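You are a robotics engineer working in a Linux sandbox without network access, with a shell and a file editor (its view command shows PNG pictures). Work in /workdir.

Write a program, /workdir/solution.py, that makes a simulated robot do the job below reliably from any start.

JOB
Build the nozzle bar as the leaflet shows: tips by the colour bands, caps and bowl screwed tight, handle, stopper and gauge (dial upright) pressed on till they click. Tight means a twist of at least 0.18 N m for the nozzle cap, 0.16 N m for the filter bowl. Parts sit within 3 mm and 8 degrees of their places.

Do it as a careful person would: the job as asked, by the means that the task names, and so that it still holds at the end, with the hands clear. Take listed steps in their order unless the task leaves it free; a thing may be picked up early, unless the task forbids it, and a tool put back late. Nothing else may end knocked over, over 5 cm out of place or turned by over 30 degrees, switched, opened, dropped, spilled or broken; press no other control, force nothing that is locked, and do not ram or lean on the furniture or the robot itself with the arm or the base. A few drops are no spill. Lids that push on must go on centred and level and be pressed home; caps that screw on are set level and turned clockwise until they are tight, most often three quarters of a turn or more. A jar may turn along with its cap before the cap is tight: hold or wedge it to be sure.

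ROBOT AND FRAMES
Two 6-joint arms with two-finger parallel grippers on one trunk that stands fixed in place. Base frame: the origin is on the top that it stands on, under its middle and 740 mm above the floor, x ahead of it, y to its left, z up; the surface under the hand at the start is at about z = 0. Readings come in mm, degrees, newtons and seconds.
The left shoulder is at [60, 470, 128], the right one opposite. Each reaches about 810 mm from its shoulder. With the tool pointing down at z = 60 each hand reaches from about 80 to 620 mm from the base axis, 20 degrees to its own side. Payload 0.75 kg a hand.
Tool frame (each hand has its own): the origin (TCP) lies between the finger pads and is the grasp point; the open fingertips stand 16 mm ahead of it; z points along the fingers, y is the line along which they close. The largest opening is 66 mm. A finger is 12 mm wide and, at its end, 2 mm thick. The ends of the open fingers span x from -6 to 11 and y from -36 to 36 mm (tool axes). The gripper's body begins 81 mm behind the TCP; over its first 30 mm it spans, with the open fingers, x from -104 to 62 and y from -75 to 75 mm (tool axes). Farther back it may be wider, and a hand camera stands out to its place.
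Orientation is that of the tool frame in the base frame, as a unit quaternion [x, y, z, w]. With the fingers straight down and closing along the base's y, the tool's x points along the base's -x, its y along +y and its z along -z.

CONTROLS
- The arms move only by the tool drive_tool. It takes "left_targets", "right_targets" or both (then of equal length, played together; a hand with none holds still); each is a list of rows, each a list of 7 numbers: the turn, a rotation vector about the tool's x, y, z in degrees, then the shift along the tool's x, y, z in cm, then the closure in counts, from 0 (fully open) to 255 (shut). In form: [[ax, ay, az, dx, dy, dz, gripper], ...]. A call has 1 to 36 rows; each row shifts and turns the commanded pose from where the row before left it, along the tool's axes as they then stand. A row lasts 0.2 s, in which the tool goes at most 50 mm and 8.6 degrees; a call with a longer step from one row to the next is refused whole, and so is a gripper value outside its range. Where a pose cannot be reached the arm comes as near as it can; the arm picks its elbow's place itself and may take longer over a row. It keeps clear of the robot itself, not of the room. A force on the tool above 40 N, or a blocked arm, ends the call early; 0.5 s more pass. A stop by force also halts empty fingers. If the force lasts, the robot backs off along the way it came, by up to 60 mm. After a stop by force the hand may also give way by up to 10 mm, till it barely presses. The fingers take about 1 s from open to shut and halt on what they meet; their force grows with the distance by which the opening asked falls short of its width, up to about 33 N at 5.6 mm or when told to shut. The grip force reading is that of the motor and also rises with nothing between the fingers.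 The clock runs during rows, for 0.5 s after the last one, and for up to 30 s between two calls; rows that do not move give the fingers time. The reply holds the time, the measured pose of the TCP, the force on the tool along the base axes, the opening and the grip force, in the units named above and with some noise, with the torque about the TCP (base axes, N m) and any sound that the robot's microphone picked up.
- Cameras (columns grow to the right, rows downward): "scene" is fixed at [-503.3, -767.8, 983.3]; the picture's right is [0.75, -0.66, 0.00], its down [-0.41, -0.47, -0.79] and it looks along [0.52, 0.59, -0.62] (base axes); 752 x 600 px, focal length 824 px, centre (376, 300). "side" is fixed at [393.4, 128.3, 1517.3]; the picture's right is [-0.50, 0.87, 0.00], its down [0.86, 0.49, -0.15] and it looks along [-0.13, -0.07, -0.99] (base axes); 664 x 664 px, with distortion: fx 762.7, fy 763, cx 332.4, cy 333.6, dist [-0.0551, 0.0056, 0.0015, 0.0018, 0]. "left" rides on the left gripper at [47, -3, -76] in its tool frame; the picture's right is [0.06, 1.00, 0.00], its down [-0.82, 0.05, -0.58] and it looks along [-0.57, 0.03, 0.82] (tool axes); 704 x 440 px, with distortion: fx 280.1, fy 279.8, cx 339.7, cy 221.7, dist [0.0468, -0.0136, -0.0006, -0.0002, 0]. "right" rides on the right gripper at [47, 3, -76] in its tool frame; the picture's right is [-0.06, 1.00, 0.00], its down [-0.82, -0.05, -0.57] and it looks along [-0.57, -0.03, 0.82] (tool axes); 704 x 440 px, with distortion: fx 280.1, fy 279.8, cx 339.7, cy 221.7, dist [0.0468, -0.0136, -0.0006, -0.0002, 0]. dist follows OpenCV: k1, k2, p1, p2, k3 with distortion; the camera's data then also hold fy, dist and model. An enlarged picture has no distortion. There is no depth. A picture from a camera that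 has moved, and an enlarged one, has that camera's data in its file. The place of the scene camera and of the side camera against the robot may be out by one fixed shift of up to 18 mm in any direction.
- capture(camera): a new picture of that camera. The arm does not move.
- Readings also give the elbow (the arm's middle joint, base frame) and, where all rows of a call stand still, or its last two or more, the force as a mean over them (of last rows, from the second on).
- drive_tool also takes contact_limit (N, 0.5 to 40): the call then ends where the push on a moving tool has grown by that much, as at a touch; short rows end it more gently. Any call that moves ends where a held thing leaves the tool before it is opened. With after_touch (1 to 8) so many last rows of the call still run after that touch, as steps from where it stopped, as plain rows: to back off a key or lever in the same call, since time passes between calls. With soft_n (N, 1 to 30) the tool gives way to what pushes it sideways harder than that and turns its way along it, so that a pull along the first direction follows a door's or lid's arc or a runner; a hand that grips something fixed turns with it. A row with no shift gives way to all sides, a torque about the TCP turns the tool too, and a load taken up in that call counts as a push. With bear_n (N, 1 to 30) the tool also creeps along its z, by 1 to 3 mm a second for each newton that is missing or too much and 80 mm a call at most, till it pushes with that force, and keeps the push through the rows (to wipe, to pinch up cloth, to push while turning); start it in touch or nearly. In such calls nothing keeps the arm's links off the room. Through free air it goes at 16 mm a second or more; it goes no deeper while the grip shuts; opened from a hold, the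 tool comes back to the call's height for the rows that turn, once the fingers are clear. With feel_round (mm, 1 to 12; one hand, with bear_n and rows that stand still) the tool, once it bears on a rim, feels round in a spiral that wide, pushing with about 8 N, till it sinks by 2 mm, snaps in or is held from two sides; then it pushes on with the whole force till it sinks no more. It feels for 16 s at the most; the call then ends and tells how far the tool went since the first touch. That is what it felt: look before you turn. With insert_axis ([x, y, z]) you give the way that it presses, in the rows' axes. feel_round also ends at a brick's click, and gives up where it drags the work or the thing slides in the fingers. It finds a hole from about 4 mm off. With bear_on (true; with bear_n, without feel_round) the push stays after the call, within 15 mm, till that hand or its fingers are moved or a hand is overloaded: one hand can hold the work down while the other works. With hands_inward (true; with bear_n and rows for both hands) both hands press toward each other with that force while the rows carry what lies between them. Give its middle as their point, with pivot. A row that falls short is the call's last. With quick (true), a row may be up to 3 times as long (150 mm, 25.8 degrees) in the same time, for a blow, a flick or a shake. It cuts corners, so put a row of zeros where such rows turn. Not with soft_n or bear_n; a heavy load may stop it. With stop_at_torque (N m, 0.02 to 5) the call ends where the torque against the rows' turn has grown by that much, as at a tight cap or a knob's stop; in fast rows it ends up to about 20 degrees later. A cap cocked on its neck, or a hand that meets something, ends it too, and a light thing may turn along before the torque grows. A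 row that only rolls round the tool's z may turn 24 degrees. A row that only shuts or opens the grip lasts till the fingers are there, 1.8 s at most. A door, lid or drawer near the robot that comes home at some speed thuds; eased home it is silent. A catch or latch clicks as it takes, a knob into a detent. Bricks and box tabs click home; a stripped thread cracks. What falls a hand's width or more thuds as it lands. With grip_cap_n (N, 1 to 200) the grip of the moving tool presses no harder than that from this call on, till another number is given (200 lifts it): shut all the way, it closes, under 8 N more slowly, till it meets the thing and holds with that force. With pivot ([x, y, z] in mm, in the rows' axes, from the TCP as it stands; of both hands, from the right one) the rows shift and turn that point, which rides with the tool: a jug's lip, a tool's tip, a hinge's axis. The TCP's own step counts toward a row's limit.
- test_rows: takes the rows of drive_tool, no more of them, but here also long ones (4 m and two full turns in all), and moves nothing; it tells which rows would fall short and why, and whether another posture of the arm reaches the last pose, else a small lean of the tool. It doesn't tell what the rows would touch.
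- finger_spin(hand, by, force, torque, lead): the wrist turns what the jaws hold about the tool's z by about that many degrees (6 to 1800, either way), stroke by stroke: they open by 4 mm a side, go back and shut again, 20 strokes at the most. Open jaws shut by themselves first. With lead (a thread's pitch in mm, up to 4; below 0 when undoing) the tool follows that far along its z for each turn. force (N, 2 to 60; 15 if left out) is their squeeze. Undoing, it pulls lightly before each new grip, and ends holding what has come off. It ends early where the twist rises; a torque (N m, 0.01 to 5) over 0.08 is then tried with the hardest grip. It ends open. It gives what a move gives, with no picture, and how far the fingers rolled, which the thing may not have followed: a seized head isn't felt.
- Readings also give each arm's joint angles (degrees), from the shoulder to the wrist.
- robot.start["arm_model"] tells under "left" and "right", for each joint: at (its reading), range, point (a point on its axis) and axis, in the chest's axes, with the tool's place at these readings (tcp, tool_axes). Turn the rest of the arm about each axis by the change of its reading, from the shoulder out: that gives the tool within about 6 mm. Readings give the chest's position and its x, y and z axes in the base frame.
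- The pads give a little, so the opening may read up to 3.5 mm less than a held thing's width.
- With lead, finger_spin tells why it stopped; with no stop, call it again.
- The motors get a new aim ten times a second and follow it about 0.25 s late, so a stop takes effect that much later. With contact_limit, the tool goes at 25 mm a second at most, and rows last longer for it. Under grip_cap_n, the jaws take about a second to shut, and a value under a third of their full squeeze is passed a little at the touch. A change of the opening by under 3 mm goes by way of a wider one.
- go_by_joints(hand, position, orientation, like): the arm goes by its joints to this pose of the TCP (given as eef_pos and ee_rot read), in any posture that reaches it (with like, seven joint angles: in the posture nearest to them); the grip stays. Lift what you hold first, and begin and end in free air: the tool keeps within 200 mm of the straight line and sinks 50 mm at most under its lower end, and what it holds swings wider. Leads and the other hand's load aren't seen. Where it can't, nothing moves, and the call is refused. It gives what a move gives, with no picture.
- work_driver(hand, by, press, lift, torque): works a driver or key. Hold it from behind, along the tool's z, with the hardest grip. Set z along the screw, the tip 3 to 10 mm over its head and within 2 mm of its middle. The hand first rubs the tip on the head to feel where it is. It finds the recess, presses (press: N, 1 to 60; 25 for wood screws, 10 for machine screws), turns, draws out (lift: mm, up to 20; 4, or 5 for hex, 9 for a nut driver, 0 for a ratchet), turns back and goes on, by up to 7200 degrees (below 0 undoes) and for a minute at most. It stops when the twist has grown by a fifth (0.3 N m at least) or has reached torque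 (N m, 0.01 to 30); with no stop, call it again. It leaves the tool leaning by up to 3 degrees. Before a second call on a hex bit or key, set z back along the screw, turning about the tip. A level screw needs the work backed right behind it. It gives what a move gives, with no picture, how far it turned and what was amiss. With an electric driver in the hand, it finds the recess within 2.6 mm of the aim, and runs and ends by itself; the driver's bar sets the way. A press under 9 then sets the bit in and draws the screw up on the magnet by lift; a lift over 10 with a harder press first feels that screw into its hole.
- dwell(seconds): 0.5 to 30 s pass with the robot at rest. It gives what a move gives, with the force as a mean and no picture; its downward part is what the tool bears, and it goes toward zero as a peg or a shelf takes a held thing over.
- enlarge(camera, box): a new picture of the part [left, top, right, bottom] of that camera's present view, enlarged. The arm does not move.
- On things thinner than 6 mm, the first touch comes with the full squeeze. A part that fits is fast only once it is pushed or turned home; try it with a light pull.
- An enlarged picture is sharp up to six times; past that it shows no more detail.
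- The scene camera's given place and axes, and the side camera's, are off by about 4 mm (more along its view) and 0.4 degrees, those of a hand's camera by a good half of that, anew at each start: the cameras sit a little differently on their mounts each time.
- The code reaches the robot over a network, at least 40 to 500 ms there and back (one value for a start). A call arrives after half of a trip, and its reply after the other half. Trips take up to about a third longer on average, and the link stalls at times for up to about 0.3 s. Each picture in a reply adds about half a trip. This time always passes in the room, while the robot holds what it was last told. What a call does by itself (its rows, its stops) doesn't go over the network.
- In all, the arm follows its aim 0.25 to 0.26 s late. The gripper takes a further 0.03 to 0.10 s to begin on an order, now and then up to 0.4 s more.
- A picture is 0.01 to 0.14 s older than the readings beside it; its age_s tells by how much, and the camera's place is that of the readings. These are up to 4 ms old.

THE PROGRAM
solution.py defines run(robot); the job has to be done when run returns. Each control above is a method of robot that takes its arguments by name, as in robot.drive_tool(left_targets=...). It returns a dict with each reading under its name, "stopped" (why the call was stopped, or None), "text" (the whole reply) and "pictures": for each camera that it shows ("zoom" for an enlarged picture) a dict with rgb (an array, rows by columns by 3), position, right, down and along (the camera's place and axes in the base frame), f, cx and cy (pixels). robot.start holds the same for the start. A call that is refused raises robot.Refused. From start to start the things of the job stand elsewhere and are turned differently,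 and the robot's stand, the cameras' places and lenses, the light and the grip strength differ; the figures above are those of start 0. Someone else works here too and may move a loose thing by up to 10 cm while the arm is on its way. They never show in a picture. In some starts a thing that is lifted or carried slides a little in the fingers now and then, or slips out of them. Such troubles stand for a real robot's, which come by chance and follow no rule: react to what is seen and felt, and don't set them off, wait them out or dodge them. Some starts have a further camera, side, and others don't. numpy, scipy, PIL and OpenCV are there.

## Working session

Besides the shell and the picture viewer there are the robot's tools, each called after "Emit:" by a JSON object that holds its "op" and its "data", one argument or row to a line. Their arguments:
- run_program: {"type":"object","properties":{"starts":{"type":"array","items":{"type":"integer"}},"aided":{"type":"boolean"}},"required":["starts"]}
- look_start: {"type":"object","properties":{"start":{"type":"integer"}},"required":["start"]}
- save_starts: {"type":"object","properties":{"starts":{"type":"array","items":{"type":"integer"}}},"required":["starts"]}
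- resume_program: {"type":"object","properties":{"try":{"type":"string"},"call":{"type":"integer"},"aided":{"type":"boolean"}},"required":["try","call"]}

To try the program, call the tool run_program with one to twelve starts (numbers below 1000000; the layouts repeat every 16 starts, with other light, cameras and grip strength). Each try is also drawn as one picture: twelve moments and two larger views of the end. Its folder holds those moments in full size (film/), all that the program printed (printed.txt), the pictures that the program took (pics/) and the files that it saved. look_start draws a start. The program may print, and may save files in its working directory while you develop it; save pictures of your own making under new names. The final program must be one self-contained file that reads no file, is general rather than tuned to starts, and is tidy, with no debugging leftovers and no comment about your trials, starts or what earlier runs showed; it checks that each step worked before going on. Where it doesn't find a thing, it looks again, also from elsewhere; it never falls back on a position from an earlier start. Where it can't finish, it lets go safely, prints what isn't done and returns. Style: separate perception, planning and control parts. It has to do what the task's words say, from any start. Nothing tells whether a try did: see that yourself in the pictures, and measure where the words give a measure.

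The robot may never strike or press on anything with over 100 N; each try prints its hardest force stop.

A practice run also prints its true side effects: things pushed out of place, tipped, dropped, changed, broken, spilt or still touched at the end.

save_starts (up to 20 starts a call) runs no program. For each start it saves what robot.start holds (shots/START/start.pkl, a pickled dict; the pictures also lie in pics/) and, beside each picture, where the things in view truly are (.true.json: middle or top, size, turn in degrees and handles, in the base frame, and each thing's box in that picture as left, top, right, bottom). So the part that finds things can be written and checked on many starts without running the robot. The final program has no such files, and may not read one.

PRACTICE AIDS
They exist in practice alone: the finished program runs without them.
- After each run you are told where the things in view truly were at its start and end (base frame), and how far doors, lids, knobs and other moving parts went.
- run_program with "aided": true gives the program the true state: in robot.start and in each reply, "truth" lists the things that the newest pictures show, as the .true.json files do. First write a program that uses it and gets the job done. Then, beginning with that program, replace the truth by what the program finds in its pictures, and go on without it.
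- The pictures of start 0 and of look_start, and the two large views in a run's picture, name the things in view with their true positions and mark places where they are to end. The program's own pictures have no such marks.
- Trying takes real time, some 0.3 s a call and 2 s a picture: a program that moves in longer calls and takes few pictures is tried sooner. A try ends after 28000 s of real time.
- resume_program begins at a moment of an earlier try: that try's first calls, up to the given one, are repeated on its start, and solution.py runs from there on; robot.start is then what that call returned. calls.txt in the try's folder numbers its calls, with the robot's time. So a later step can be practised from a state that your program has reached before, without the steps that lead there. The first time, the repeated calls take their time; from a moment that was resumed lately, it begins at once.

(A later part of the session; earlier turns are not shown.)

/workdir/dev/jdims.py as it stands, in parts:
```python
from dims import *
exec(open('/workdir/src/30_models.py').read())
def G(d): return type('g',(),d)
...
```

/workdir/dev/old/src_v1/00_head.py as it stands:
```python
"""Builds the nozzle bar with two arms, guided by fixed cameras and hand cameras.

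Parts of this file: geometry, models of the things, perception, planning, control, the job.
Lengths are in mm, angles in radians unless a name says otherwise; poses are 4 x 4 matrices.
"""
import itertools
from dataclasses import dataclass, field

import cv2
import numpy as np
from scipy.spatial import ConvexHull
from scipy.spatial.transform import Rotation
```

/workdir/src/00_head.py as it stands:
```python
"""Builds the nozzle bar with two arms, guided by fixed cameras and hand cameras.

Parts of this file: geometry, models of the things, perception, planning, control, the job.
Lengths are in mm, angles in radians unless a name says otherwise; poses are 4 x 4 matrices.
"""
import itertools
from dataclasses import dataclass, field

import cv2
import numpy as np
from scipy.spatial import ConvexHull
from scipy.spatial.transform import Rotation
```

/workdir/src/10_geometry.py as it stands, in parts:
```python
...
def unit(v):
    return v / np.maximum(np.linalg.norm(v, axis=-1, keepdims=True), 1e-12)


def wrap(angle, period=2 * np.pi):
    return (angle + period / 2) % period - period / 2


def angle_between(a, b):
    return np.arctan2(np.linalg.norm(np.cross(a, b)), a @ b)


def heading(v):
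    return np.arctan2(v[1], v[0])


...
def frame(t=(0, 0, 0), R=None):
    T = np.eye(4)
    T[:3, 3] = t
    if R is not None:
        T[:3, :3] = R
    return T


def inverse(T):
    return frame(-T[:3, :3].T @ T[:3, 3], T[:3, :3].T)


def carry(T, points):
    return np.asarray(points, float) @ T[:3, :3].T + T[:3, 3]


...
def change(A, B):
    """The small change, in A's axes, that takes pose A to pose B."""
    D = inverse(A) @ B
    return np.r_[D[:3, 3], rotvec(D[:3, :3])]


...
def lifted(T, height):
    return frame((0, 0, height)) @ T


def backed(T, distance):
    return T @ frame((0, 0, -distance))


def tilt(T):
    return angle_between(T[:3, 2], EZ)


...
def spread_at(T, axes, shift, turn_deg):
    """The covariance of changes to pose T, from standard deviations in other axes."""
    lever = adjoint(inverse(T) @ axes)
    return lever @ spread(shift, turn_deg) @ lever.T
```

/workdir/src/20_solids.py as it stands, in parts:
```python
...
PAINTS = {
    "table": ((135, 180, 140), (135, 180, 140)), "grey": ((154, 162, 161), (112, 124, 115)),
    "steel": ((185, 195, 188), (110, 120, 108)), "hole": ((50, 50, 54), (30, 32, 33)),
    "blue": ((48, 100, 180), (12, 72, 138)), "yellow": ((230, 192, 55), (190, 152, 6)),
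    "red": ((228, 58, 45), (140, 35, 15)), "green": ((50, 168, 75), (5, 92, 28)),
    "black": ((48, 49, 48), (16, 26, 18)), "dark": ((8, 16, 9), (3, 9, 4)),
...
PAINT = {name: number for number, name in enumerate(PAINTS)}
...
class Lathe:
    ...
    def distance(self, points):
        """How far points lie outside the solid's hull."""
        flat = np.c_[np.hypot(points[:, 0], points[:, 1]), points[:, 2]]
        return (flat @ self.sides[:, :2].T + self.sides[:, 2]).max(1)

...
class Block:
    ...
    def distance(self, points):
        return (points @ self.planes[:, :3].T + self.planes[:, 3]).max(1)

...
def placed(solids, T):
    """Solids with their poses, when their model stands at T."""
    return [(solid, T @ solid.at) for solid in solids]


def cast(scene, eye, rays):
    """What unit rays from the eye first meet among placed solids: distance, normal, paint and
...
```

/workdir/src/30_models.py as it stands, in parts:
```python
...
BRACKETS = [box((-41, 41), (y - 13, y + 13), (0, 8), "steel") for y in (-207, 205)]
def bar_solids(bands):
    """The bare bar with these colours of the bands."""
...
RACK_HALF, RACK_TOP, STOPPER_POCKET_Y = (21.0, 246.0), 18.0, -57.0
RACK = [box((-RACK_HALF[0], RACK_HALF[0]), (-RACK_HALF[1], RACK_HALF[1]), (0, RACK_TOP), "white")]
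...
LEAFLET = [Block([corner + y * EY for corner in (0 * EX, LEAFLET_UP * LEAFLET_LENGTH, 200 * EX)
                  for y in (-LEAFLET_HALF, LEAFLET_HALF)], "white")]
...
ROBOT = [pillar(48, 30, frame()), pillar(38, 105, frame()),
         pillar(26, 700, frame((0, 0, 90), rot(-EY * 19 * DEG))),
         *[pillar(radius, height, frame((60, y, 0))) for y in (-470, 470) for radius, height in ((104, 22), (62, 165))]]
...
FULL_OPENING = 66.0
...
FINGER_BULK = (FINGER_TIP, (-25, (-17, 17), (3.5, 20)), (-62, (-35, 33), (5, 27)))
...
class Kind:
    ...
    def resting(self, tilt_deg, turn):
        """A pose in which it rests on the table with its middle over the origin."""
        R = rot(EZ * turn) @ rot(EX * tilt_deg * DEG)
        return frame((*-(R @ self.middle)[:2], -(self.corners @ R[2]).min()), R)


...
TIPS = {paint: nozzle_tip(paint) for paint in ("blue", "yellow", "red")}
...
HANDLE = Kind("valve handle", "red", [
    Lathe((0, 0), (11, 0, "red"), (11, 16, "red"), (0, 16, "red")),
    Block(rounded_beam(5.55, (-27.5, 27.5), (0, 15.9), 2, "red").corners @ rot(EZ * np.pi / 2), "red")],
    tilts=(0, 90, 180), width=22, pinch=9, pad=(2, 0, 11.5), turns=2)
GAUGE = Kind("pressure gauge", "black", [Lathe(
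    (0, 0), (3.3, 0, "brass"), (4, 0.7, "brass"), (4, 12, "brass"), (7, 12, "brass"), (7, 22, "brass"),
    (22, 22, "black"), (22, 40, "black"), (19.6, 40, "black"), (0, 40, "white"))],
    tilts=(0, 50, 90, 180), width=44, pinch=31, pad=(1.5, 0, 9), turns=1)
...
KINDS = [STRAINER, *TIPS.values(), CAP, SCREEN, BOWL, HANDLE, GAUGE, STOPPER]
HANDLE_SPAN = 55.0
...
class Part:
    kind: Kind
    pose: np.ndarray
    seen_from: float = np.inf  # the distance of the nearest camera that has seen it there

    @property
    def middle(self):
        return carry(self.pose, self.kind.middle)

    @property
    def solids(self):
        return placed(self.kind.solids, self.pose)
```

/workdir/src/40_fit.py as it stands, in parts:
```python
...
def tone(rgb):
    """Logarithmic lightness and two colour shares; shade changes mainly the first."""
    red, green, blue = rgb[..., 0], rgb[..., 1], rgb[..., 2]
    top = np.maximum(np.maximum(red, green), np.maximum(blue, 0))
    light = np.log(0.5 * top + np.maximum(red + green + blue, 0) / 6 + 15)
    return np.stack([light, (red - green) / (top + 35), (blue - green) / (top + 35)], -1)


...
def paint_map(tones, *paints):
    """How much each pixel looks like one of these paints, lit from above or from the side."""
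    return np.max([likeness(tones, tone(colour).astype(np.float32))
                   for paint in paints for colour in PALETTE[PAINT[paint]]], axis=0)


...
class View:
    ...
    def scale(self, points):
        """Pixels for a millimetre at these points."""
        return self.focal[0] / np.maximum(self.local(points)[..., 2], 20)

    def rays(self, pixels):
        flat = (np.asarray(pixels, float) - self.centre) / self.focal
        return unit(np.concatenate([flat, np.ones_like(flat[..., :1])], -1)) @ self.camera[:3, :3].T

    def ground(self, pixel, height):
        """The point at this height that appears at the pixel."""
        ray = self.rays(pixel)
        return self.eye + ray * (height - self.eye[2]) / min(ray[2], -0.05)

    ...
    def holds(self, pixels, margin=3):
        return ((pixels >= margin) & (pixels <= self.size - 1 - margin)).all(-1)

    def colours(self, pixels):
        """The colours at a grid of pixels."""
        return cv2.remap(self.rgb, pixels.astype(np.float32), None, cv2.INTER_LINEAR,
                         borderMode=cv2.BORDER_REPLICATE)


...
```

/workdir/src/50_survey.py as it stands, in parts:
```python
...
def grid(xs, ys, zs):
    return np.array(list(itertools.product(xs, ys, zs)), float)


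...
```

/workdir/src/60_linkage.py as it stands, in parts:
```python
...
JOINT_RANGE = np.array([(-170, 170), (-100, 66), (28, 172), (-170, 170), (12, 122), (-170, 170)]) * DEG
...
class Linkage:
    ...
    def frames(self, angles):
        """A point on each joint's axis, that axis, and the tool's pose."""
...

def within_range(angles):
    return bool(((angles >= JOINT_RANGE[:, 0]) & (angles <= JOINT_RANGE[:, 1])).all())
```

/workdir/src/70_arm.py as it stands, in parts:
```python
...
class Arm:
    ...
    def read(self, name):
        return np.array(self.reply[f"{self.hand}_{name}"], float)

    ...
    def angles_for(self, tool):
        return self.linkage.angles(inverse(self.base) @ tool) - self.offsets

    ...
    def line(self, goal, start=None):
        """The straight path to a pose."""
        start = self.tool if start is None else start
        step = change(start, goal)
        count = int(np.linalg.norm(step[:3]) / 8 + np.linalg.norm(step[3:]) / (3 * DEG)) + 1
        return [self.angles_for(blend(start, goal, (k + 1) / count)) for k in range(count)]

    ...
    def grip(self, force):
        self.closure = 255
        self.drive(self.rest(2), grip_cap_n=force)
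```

```bash
cd /workdir; cat > src/55_parts.py <<'E'
# ======================================================================================
# Perception: the loose parts
# ======================================================================================

SPOTTED_PAINTS = sorted({kind.paint for kind in KINDS})


def blobs(view, known):
    """Patches of a part's paint and size that the known solids don't explain: kinds and pixel."""
    stride = 2 if view.size[0] > 500 else 1
    tones = tone(view.rgb[::stride, ::stride])
    maps = np.array([paint_map(tones, paint) for paint in (*SPOTTED_PAINTS, "table", "grey")])
    labels = np.where(maps.max(0) > 0.4, maps.argmax(0), -1)
    pixels = np.stack(np.meshgrid(*(np.arange(0, size, 2 * stride) for size in view.size)), -1)
    _, _, behind, which = (a.reshape(*pixels.shape[:2], -1)[..., 0]
                           for a in view.cast(known, view.rays(pixels).reshape(-1, 3)))
    on_rack = np.isin(which, [number for number, (solid, _) in enumerate(known) if solid in RACK])
    for number, paint in enumerate(SPOTTED_PAINTS):
        hidden = (which >= 0) & ~(on_rack & (behind != PAINT[paint]))
        hidden = cv2.resize(cv2.dilate(np.uint8(hidden), np.ones((3, 3))), labels.shape[::-1],
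                            interpolation=cv2.INTER_NEAREST)
        mask = cv2.morphologyEx(np.uint8((labels == number) & (hidden == 0)), cv2.MORPH_CLOSE, np.ones((3, 3)))
        _, _, stats, middles = cv2.connectedComponentsWithStats(mask)
        kinds = [kind for kind in KINDS if kind.paint == paint]
        for count, pixel in zip(stats[1:, cv2.CC_STAT_AREA], middles[1:] * stride):
            point = view.ground(pixel, 15)
            area = count * (stride / view.scale(point)) ** 2
            on_table = TABLE_XS[0] - 100 < point[0] < TABLE_XS[1] and TABLE_YS[0] < point[1] < TABLE_YS[1]
            if on_table and count > 5 and 0.1 * kinds[0].width ** 2 < area < 7 * max(k.reach for k in kinds) ** 2:
                yield kinds, pixel


class Patch:
    """A square of a view about a point: for each paint, how much better than the known solids it
    explains each cell."""
    CELLS = 24

    def __init__(self, view, point, half, known):
        self.view, self.step = view, half / self.CELLS * view.scale(point)
        offsets = np.arange(-self.CELLS, self.CELLS + 1) * self.step
        pixels = view.pixels(point) + np.stack(np.meshgrid(offsets, offsets), -1)
        self.rays, self.shape = view.rays(pixels).reshape(-1, 3), pixels.shape[:2]
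        depth, _, behind, _ = view.cast(known, self.rays)
        tones = tone(view.colours(pixels))
        like = np.array([paint_map(tones, paint) for paint in PAINTS], np.float32)
        self.clear = view.holds(pixels) & (depth.reshape(self.shape) > np.linalg.norm(point - view.eye) - 8)
        self.gains = (like - np.take_along_axis(like, behind.reshape(1, *self.shape), 0)) * self.clear
        self.bare = like[PAINT["table"]]

    def paints(self, part):
        _, _, paint, which = cast(part.solids, self.view.eye, self.rays)
        return np.where(which >= 0, paint, -1).reshape(self.shape)

    def gain(self, part):
        """By how many cells a part explains the patch better, and that as a share of its own cells."""
        paints = self.paints(part)
        cells = paints >= 0
        gain = np.take_along_axis(self.gains, paints[None], 0)[0][cells].sum()
        return gain, gain / max((cells & self.clear).sum(), 0.6 * cells.sum(), 1)

    def slide(self, part, reach):
        """Slides a part along the table to where it explains the patch best; tells its gain there."""
        paints = self.paints(part)
        total = sum(cv2.filter2D(self.gains[paint], -1, np.float32(paints == paint), borderType=cv2.BORDER_CONSTANT)
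                    for paint in np.unique(paints[paints >= 0])) + np.zeros(self.shape)
        offsets = np.stack(np.meshgrid(*[np.arange(-self.CELLS, self.CELLS + 1)] * 2), -1) * self.step
        total[np.linalg.norm(offsets, axis=2) > reach * self.view.scale(part.middle)] = -np.inf
        best = np.unravel_index(total.argmax(), self.shape)
        middle = self.view.ground(self.view.pixels(part.middle) + offsets[best], part.middle[2])
        part.pose = frame(middle - part.middle) @ part.pose
        return total[best]


def resting_poses(kind):
    for tilt_deg in kind.tilts:
        count = 1 if tilt_deg % 180 == 0 else 16
        turns = np.arange(12) * np.pi / 12 if kind is HANDLE and count == 1 else np.arange(count) * 2 * np.pi / count
        yield from (kind.resting(tilt_deg, turn) for turn in turns)


def stands(part):
    return tilt(part.pose) < 12 * DEG


def refit(view, part, others, shift=2.5):
    """Fits a resting part's edges; one that doesn't stand may lean on something."""
    level = abs(part.pose[2, 2]) > np.cos(12 * DEG)
    covariance = (spread_at(part.pose, frame(part.middle), (shift, shift, 2), (0.8, 0.8, 3 * shift)) if level
                  else spread_at(part.pose, frame(part.middle), (shift, shift, 2.5), (5, 5, 3 * shift)))
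    return fit(view, part.kind.solids, part.pose, covariance, others, slack=part.kind.slack)


def recognise(view, pixel, kinds, known, rack, choices):
    """The part, of one of these kinds and resting in any way, that a view shows near a pixel."""
    reach = max(kind.reach for kind in kinds)
    patch = Patch(view, view.ground(pixel, 15), 2 * reach + 8, known)

    def beside_rack(point):
        return RACK[0].distance(carry(inverse(rack), [(*point[:2], 5)]))[0]

    guesses = []
    for kind in kinds:
        for pose in resting_poses(kind):
            for floor in (0, kind.pocket if pose[2, 2] > 0.9 else RACK_TOP):
                height = carry(pose, kind.middle)[2] + floor
                point = view.ground(pixel, height)
                if floor == 0 or beside_rack(point) < reach:
                    part = Part(kind, frame((*point[:2], floor)) @ pose, np.linalg.norm(point - view.eye))
                    gain = patch.slide(part, reach + 6)
                    if (beside_rack(part.middle) < -2) == (floor > 0):
                        guesses.append((gain * (1.1 if stands(part) else 1), part))
    guesses.sort(key=lambda guess: -guess[0])
    tried, best = [], (0, None)
    for gain, part in guesses:
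        alike = any(other.kind is part.kind and angle_between(other.pose[:3, 2], part.pose[:3, 2]) < 40 * DEG
                    for other in tried)
        if alike or len(tried) == choices or gain <= max(0.6 * guesses[0][0], 0):
            continue
        tried.append(part)
        found = refit(view, part, known)
        part.pose = found.pose
        gain, share = patch.gain(part)
        merit = gain / guesses[0][0] + found.score + 0.1 * stands(part)
        if share > 0.3 and found.score > 0.12 and merit > best[0]:
            best = (merit, part)
    return best[1]


def is_gone(view, part, known):
    """Whether a view shows bare table where a part should be."""
    if not view.holds(view.pixels(part.middle), 20) or view.scale(part.middle) < 0.6:
        return False
    patch = Patch(view, part.middle, part.kind.reach + 4, known)
    cells = patch.paints(part) >= 0
    return bool((patch.clear & cells).sum() > 0.8 * cells.sum() and np.quantile(patch.bare[cells], 0.1) > 0.6)


def dial_turn(view, pose):
    """How far about the gauge's axis the top of the dial's print lies from the pose's x, if it is legible."""
    angles = np.arange(360) * DEG
    if angle_between(pose[:3, 2], view.eye - carry(pose, GAUGE.height * EZ)) > 70 * DEG:
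        return None

    def ring(radii):
        points = np.stack([np.outer(radii, np.cos(angles)), np.outer(radii, np.sin(angles)),
                           np.full((len(radii), 360), GAUGE.height)], -1)
        return tone(view.colours(view.pixels(carry(pose, points)))).mean(0)

    def smooth(values, width):
        return cv2.GaussianBlur(np.tile(values, 3)[None], (0, 0), width)[0, 360:720]

    redness = smooth(ring(np.linspace(4, 8.5, 8))[:, 1], 4)
    if redness.max() - np.median(redness) < 0.08:
        return None
    turn = angles[redness.argmax()] - 135 * DEG
    light = ring(np.linspace(16.3, 18.2, 4))[:, 0]
    ticks = ((smooth(light, 6) - light) * np.exp(16j * angles)).sum()
    return turn + np.clip(wrap(np.angle(ticks) / 16 - turn, 22.5 * DEG), -6 * DEG, 6 * DEG)


E
cat > src/57_world.py <<'E'
class World:
    """What is known of the table: the fixed things, the parts in the bar and the loose parts."""

    def __init__(self, bar, bands):
        self.bar, self.bands, self.bar_model = bar, bands, bar_solids(bands)
        self.rack = self.leaflet = None
        self.fitted, self.loose = [], []

    @property
    def furniture(self):
        scene = placed(ROBOT, np.eye(4)) + placed(BRACKETS, self.bar)
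        return scene + [entry for solids, pose in ((RACK, self.rack), (LEAFLET, self.leaflet)) if pose is not None
                        for entry in placed(solids, pose)]

    def solids(self, without=None, loose=True):
        parts = self.fitted + (self.loose if loose else [])
        return (self.furniture + placed(self.bar_model, self.bar)
                + [entry for part in parts if part is not without for entry in part.solids])

    def fit_bar(self, view, covariance, others=()):
        parts = [entry for part in self.fitted + self.loose for entry in part.solids]
        return fit(view, self.bar_model, self.bar, covariance, self.furniture + parts + list(others))

    def forget(self, part):
        self.loose = [other for other in self.loose if other is not part]
        self.fitted = [other for other in self.fitted if other is not part]

    def note(self, part):
        """Adds a loose part, unless a nearer camera has seen one in that place."""
        rivals = [other for other in self.loose
                  if np.linalg.norm(other.middle - part.middle) < 0.5 * (other.kind.width + part.kind.width)]
        if all(other.seen_from > part.seen_from for other in rivals):
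            self.loose = [other for other in self.loose if other not in rivals] + [part]

    def take_stock(self, view):
        """Brings the list of loose parts up to date with a view."""
        known = self.solids(loose=False)
        self.loose = [part for part in self.loose if not is_gone(view, part, known)]
        for kinds, pixel in blobs(view, known):
            if not any(part.kind in kinds and part.seen_from < np.linalg.norm(part.middle - view.eye) + 20
                       and np.linalg.norm(view.ground(pixel, part.middle[2]) - part.middle) < part.kind.reach
                       for part in self.loose):
                part = recognise(view, pixel, kinds, known, self.rack, choices=2)
                if part:
                    self.note(part)
E
cat > src/65_planner.py <<'E'


# ======================================================================================
# Planning: grasps, places and routes
# ======================================================================================

PITCHES = np.array([0, 2, 4, 6, 9, 13, 18, 24, 31, 38, 45, 52]) * DEG
TURNS = np.arange(24) * 15 * DEG
DETOUR_COST = 7.0
CARRY_HEIGHTS = (75, 105, 135, 180, 240)

# Balls (x, y, z, radius) that cover the gripper's body, its camera and the wrist.
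BODY_BALLS = np.array([*[(x, y, -97, 19) for x in (-18, 18) for y in (-60, -30, 0, 30, 60)],
                       *[(x, y, -98, 19) for x in (-88, -62, -40, 46) for y in (-14, 14)],
                       (55, 0, -92, 24), (-78, 0, -118, 28), (48, 0, -120, 26),
                       (0, 0, -135, 44), (0, 0, -170, 42), (0, 0, -200, 44)], float)


def hand_balls(opening, load=None):
    """Balls in the tool's axes that cover the hand and the part that it holds."""
    sections = np.array([(z, *xs, *ys) for z, xs, ys in FINGER_BULK])[::-1]
    levels = [[np.interp(z, sections[:, 0], column) for column in sections.T] for z in np.linspace(16, -62, 9)]
    points = [(x, side * (opening / 2 + y), z) for z, x0, x1, *ys in levels
              for x in np.linspace(x0, x1, 4) for y in ys for side in (-1, 1)]
    if load:
        points += list(carry(load.pose, load.kind.corners))
    return np.vstack([np.c_[points, np.zeros(len(points))], BODY_BALLS])


class Obstacles:
    def __init__(self, scene):
        self.scene = [(solid, inverse(T)) for solid, T in scene]
        self.middles = np.array([carry(T, solid.middle) for solid, T in scene])
        self.reaches = np.array([solid.reach for solid, _ in scene])

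    def gap(self, points, radii, enough=30.0):
        """The least gap between balls and these solids or the table."""
        least = min(enough, (points[:, 2] - radii).min())
        near = cdist(self.middles, points) - self.reaches[:, None] - radii < least
        for number in np.flatnonzero(near.any(1)):
            solid, T = self.scene[number]
            least = min(least, (solid.distance(carry(T, points[near[number]])) - radii[near[number]]).min())
        return least

    def hand_gap(self, tool, balls, enough=30.0):
        return self.gap(carry(tool, balls[:, :3]), balls[:, 3], enough)

    def arm_gap(self, arm, angles, balls):
        joints, _, tool = arm.linkage.frames(angles + arm.offsets)
        forearm = carry(arm.base, np.linspace(joints[2], joints[3], 7)[:-1])
        return min(self.hand_gap(arm.base @ tool, balls), self.gap(forearm, np.full(6, 40.0)))


def outward(arm, point):
    return unit((point - carry(arm.base, arm.linkage.shoulder)) * (1, 1, 0))


def within_reach(arm, tool):
    """The pose, leaned about its origin as little as brings it within the arm's reach; or None."""
    hinge = np.cross(outward(arm, tool[:3, 3]), EZ)
    for lean in sorted(np.arange(-40, 41, 2) * DEG, key=abs):
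        leaned = frame(tool[:3, 3], rot(hinge * lean) @ tool[:3, :3])
        if within_range(arm.angles_for(leaned)):
            return leaned
    return None


def joint_cost(arm, tool):
    """How awkward a pose is for an arm's joints; infinite if they can't take it with room to spare."""
    angles = arm.angles_for(tool)
    if not within_range(angles, np.array([5, 3, 0, 15, 4, 10]) * DEG):
        return np.inf
    stretch = max(0, 1 - (angles[2] - JOINT_RANGE[2, 0]) / (25 * DEG))
    return stretch + 0.5 * abs(angles[3]) + 0.25 * abs(angles[5] - arm.angles[5])


def crowding(obstacles, tool, balls, ways_out):
    """How cramped a hand is at a pose and on its ways out; infinite if it doesn't fit."""
    if obstacles.hand_gap(tool, balls, 0) < -0.5:
        return np.inf
    gap = min(obstacles.hand_gap(pose, balls, 10) for pose in (lifted(tool, 8), *ways_out))
    return (10 - gap) ** 2 / 14 if gap > 0 else np.inf


def lean(hold):
    """The angle between the fingers and the way in which the held part goes on."""
    return angle_between(hold[:3, 2], -EZ)


@dataclass
class Grasp:
    """A way to grip a part: its pose in the tool's axes, its width, and the opening to come with."""
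    arm: "Arm"
    hold: np.ndarray
    width: float
    opening: float
    cost: float

    def tool(self, pose):
        return pose @ inverse(self.hold)


@dataclass
class Placing:
    """A pose to bring a held part to: in its socket, or else on the table."""
    pose: np.ndarray
    in_socket: bool
    cost: float


def closing_lines(arm, part):
    """The directions along which the fingers can close on a part, with its width and a cost."""
    R = part.pose[:3, :3]
    if part.kind is HANDLE:
        lines = [(R @ rot(EZ * turn * DEG) @ (way * EY), HANDLE.width, abs(turn) / 15)
                 for turn in (0, -12, 12) for way in (-1, 1)] + [(way * R[:, 0], HANDLE_SPAN, 2) for way in (-1, 1)]
    else:
        level = abs(R[2, 2]) > np.cos(12 * DEG)
        first = unit(np.cross(R[:, 2], outward(arm, part.middle) if level else EZ))
        lines = [(rot(R[:, 2] * turn) @ first, part.kind.width, 0) for turn in TURNS]
    return [(line, width, cost + 4 * abs(line[2])) for line, width, cost in lines if abs(line[2]) < 0.55]


class Planner:
    def __init__(self, world, arms):
        self.world, self.arms = world, arms

    def obstacles(self, without=None):
        return Obstacles(self.world.solids(without))

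    # ----- gripping

    def grasps(self, part, obstacles, pitches=PITCHES):
        """For each arm and each lean of the fingers, the best ways to grip a part; cheapest first."""
        kind, found = part.kind, {}
        pinch = carry(part.pose, kind.pinch * EZ)
        shapes = {}
        for arm in self.arms:
            for (closing, width, line_cost), pitch in itertools.product(closing_lines(arm, part),
                                                                        np.unique(np.r_[-pitches, pitches])):
                along = rot(closing * pitch) @ unit(closing * closing[2] - EZ)
                R = np.c_[np.cross(closing, along), closing, along]
                tool = frame(pinch - R @ kind.pad, R)
                hold = inverse(tool) @ part.pose
                key = (arm.hand, width, round(np.arctan2(hold[0, 2], -hold[2, 2]) / DEG),
                       round(heading(hold[1, :3]) / DEG) if kind.turns else 0)
                cost = line_cost + lean(hold) / (12 * DEG) + abs(pitch) / (30 * DEG) + joint_cost(arm, tool)
                if kind in TIPS.values() and lean(hold) > 100 * DEG:
                    continue
                for spare, extra in ((15, 0), (8, 1.5)):
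                    if cost + extra < (found[key].cost if key in found else np.inf):
                        opening = min(width + spare, FULL_OPENING)
                        balls = shapes.setdefault(opening, None)
                        balls = shapes[opening] = hand_balls(opening) if balls is None else balls
                        total = cost + extra + crowding(obstacles, tool, balls, (backed(tool, 22), backed(tool, 50)))
                        if total < (found[key].cost if key in found else np.inf):
                            found[key] = Grasp(arm, hold, width, opening, total)
        return sorted(found.values(), key=lambda grasp: grasp.cost)

    # ----- placing

    def best_turn(self, grasp, kind, pose, turns, rise, obstacles):
        """Of these turns about a part's axis, given with a cost, the best one to bring it to a pose."""
        balls, best = hand_balls(min(grasp.width + 8, FULL_OPENING)), (np.inf, None)
        for turn, extra in turns:
            turned = pose @ frame(R=rot(EZ * turn))
            tool = grasp.tool(turned)
            cost = extra + (np.pi - tilt(tool)) / (30 * DEG)
            if cost < best[0]:
                cost += max(joint_cost(grasp.arm, tool), joint_cost(grasp.arm, lifted(tool, rise)))
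            if cost < best[0]:
                cost += crowding(obstacles, lifted(tool, 2), balls, (lifted(tool, rise + 15), backed(tool, 35)))
            if cost < best[0]:
                best = (cost, turned)
        return best

    def free_turns(self, grasp, pose):
        """All turns about a part's axis, counted from one at which the fingers close level and across the arm."""
        across = np.cross(pose[:3, 2], outward(grasp.arm, pose[:3, 3]) if abs(pose[2, 2]) > 0.9 else EZ)
        return heading(across @ pose[:3, :3]) - heading(grasp.hold[1, :3]) + TURNS

    def seating(self, grasp, step, obstacles, turn_known=True):
        """The best way to bring a held part to its socket; a wrong way round costs another grip."""
        kind = step.kind
        pose = self.world.bar @ frame((0, step.y, step.rest))
        if lean(grasp.hold) > 75 * DEG:
            return None
        keyed = kind.turns and turn_known
        turns = [(2 * np.pi * k / kind.turns, 0) for k in range(kind.turns if keyed else 0)]
        turns += [(turn, 5 if keyed else 0.7 * abs(np.sin(turn + heading(grasp.hold[1, :3]) - np.pi / 2)))
                  for turn in self.free_turns(grasp, pose)]
        cost, pose = self.best_turn(grasp, kind, pose, turns, step.entry + 4 - step.rest, obstacles)
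        return Placing(pose, True, cost) if cost < np.inf else None

    def direct(self, part, step, obstacles, seatings, pitches=PITCHES):
        """The cheapest grasp that takes a part straight to its socket, and the cost in all."""
        best = (np.inf, None)
        for grasp in self.grasps(part, obstacles, pitches):
            if grasp.cost < best[0]:
                key = (grasp.arm.hand, grasp.width, *np.round(grasp.hold[:3, 2 - 2 * bool(part.kind.turns):3], 2).ravel())
                if key not in seatings:
                    seatings[key] = self.seating(grasp, step, obstacles, part.turn_known)
                if seatings[key] and grasp.cost + seatings[key].cost < best[0]:
                    best = (grasp.cost + seatings[key].cost, grasp)
        return best

    def roomy_spots(self, kind, obstacles):
        """Free spots on the table: some that both arms reach, and one that is handy for each."""
        points = grid(np.arange(110, 470, 20), np.arange(-300, 301, 20), [0])
        room = np.array([obstacles.gap(point[None] + 200 * EZ, np.zeros(1), 1) for point in points[:0]])
        room = np.min([solid.distance(carry(T, points + 10 * EZ)) for solid, T in obstacles.scene], 0) - kind.reach
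        spans = np.array([np.linalg.norm((points - carry(arm.base, arm.linkage.shoulder))[:, :2], axis=1)
                          for arm in self.arms])
        cramped = np.where(room > 14, np.maximum(60 - room, 0) / 12, np.inf)
        cramped += np.maximum(170 - np.linalg.norm(points, axis=1), 0) / 20
        spots = []
        for span, count in ((spans.max(0), 4), *((span, 1) for span in spans)):
            cost = cramped + ((span - 380) / 110) ** 2
            for _ in range(count):
                spots.append(points[cost.argmin()])
                cost[np.linalg.norm(points - spots[-1], axis=1) < 45] = np.inf
        return spots

    def stopovers(self, step, obstacles):
        """Poses on the table from which a part can go to its socket, with what that costs: first
        standing ones, then lying ones."""
        kind, seatings = step.kind, {}
        spots = self.roomy_spots(kind, obstacles)
        for tilt_deg, turns, pitches in ((0, TURNS[:12:3] if kind is HANDLE else [0], PITCHES[[0, 2, 4, 6]]),
                                         (kind.tilts[1], TURNS[::2], PITCHES[6:])):
            poses = [frame(spot) @ kind.resting(tilt_deg, turn) for spot in spots for turn in turns]
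            costs = [self.direct(Part(kind, pose), step, obstacles, seatings, pitches)[0] for pose in poses]
            yield sorted(((cost, pose) for cost, pose in zip(costs, poses) if cost < np.inf), key=lambda s: s[0])

    def setting_down(self, grasp, kind, stopovers, obstacles):
        """The best of these stopovers to bring a held part to."""
        best = None
        for onward, pose in stopovers:
            if best and onward + DETOUR_COST >= best.cost:
                break
            turns = (0, np.pi) if kind is HANDLE else self.free_turns(grasp, pose)
            cost, pose = self.best_turn(grasp, kind, pose, [(turn, 0) for turn in turns], 15, obstacles)
            if cost + onward + DETOUR_COST < (best.cost if best else np.inf):
                best = Placing(pose, False, cost + onward + DETOUR_COST)
        return best

    def choose_grasp(self, part, step):
        """The grasp with which a part's way to its socket begins, or None."""
        obstacles = self.obstacles(part)
        cost, best = self.direct(part, step, obstacles, {})
        if cost > DETOUR_COST + 3:
            grasps = self.grasps(part, obstacles)
            for stopovers in self.stopovers(step, obstacles) if grasps else ():
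                for grasp in grasps:
                    if stopovers and grasp.cost + DETOUR_COST + stopovers[0][0] < cost:
                        placing = self.setting_down(grasp, part.kind, stopovers, obstacles)
                        if placing and grasp.cost + placing.cost < cost:
                            cost, best = grasp.cost + placing.cost, grasp
                if best:
                    break
        return best

    def choose_placing(self, grasp, step, turn_known):
        """Where to take a part that is in the hand, or None."""
        obstacles = self.obstacles()
        best = self.seating(grasp, step, obstacles, turn_known)
        if not best or best.cost > DETOUR_COST + 3:
            for stopovers in self.stopovers(step, obstacles):
                options = [best, self.setting_down(grasp, step.kind, stopovers, obstacles)]
                best = min(filter(None, options), key=lambda placing: placing.cost, default=None)
                if best:
                    break
        return best

    # ----- looking and travelling

    def vantage(self, point, distance, arms=None, away_from=None):
        """An arm and a pose from which its camera sees a point, by choice from another side."""
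        obstacles, balls, best = self.obstacles(), hand_balls(FULL_OPENING), (np.inf, None, None)
        scene = self.world.solids(loose=False)
        for arm, turn, slant in itertools.product(arms or self.arms, TURNS[::2], (0, 15, 30, 45)):
            hinge = np.cross(outward(arm, point), EZ)
            R = rot(hinge * slant * DEG) @ rot(EZ * turn) @ np.diag([-1, 1, -1])
            tool = frame(point - R @ (20 - 0.25 * distance, 0, distance), R)
            sight = point - carry(tool, arm.mount[:3, 3])
            cost = slant / 15 + joint_cost(arm, tool) + (0 if away_from is None else 6 * unit(sight) @ away_from)
            if cost < best[0] and obstacles.hand_gap(tool, balls) > 24:
                cost += 3 * (cast(scene, point - sight, unit(sight)[None])[0][0] < np.linalg.norm(sight) - 30)
                best = min(best, (cost, arm, tool), key=lambda option: option[0])
        return best[1:]

    def route(self, arm, goal, load=None):
        """A path to a pose: up, over and down, no higher than it needs to be; or None."""
        obstacles, balls = self.obstacles(), hand_balls(arm.opening, load)
        ends = (arm.tool, goal)
        bottoms = [(carry(T, balls[:, :3])[:, 2] - balls[:, 3]).min() for T in ends]
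        wanted = min(obstacles.hand_gap(T, balls, 14) for T in ends) - 3
        best = (-np.inf, None)
        for height, tucked in itertools.product(CARRY_HEIGHTS, (False, True)):
            up, over = (within_reach(arm, lifted(T, max(height - bottom, 0))) for T, bottom in zip(ends, bottoms))
            if up is None or over is None:
                continue
            corners = [arm.angles_for(up), arm.angles_for(over)]
            if tucked:
                middle = arm.pose((corners[0] + corners[1]) / 2)
                span = np.linalg.norm((middle[:3, 3] - carry(arm.base, arm.linkage.shoulder))[:2])
                middle = within_reach(arm, frame(outward(arm, middle[:3, 3]) * (330 - span)) @ middle)
                if middle is None:
                    continue
                corners.insert(1, arm.angles_for(middle))
            sweep = [angles for a, b in zip(corners, corners[1:])
                     for angles in np.linspace(a, b, int(np.abs(b - a).max() / (3 * DEG)) + 2)[1:]]
            climb, descent = arm.line(up), arm.line(goal, over)
            lowest = min((carry(arm.pose(angles), balls[:, :3])[:, 2] - balls[:, 3]).min() for angles in sweep)
            short = np.linalg.norm(change(up, over) * (1, 1, 1, 60, 60, 60)) < 30
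            spare = min(min(obstacles.arm_gap(arm, angles, balls) for angles in sweep) - (wanted if short else 16),
                        min(obstacles.arm_gap(arm, angles, balls) for angles in (climb + descent)[::2]) - wanted,
                        lowest - 65)
            if spare > best[0]:
                best = (spare, climb + sweep + descent)
            if spare >= 0:
                break
        return best[1] if best[0] > -10 else None
E
python3 - <<'E'
p='/workdir/src/65_planner.py'; s=open(p).read()
s=s.replace("""        room = np.array([obstacles.gap(point[None] + 200 * EZ, np.zeros(1), 1) for point in points[:0]])
""","")
s=s.replace("""                        balls = shapes.setdefault(opening, None)
                        balls = shapes[opening] = hand_balls(opening) if balls is None else balls
                        total = cost + extra + crowding(obstacles, tool, balls, (backed(tool, 22), backed(tool, 50)))
""","""                        total = cost + extra + crowding(obstacles, tool, empty_hand(opening),
                                                        (backed(tool, 22), backed(tool, 50)))
""").replace("        shapes = {}\n","")
s=s.replace('''def hand_balls(opening, load=None):
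    """Balls in the tool's axes that cover the hand and the part that it holds."""''','''@functools.lru_cache(maxsize=64)
def empty_hand(opening):
    """Balls in the tool's axes that cover the hand."""''')
s=s.replace('''    if load:
        points += list(carry(load.pose, load.kind.corners))
''','')
s=s.replace("hand_balls(arm.opening, load)\n","""empty_hand(round(arm.opening))
        if load:
            balls = np.vstack([balls, np.c_[carry(load.pose, load.kind.corners), 0 * load.kind.corners[:, 0]]])
""").replace('hand_balls(','empty_hand(')
open(p,'w').write(s)
p='/workdir/src/00_head.py'; s=open(p).read()
s=s.replace('import itertools\nfrom dataclasses import dataclass, field','import functools\nimport itertools\nfrom dataclasses import dataclass').replace('from scipy.spatial.transform','from scipy.spatial.distance import cdist\nfrom scipy.spatial.transform')
open(p,'w').write(s)
p='/workdir/src/60_linkage.py'; s=open(p).read()
s=s.replace('''def within_range(angles):
    return bool(((angles >= JOINT_RANGE[:, 0]) & (angles <= JOINT_RANGE[:, 1])).all())''','''def within_range(angles, spare=0):
    return bool(((angles >= JOINT_RANGE[:, 0] + spare) & (angles <= JOINT_RANGE[:, 1] - spare)).all())''')
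open(p,'w').write(s.rstrip()+'\n')
p='/workdir/src/30_models.py'; s=open(p).read()
s=s.replace('''    seen_from: float = np.inf  # the distance of the nearest camera that has seen it there
''','''    seen_from: float = np.inf  # the distance of the nearest camera that has seen it there
    dial_read: bool = False

    @property
    def turn_known(self):
        return self.kind is not GAUGE or self.dial_read
''')
open(p,'w').write(s.rstrip()+'\n\n\n')
E
tail -c 300 src/20_solids.py; head -c 200 src/70_arm.py
```

```text
n(near):
            t, n, p = solid.hit((eye - T[:3, 3]) @ R, rays[near] @ R)
            nearer = t < distance[near]
            at = near[nearer]
            distance[at], normal[at], paint[at], which[at] = t[nearer], n[nearer] @ R.T, p[nearer], number
    return distance, normal, paint, which




# ======================================================================================
# Control: one arm and its camera
# =========================================================================
```

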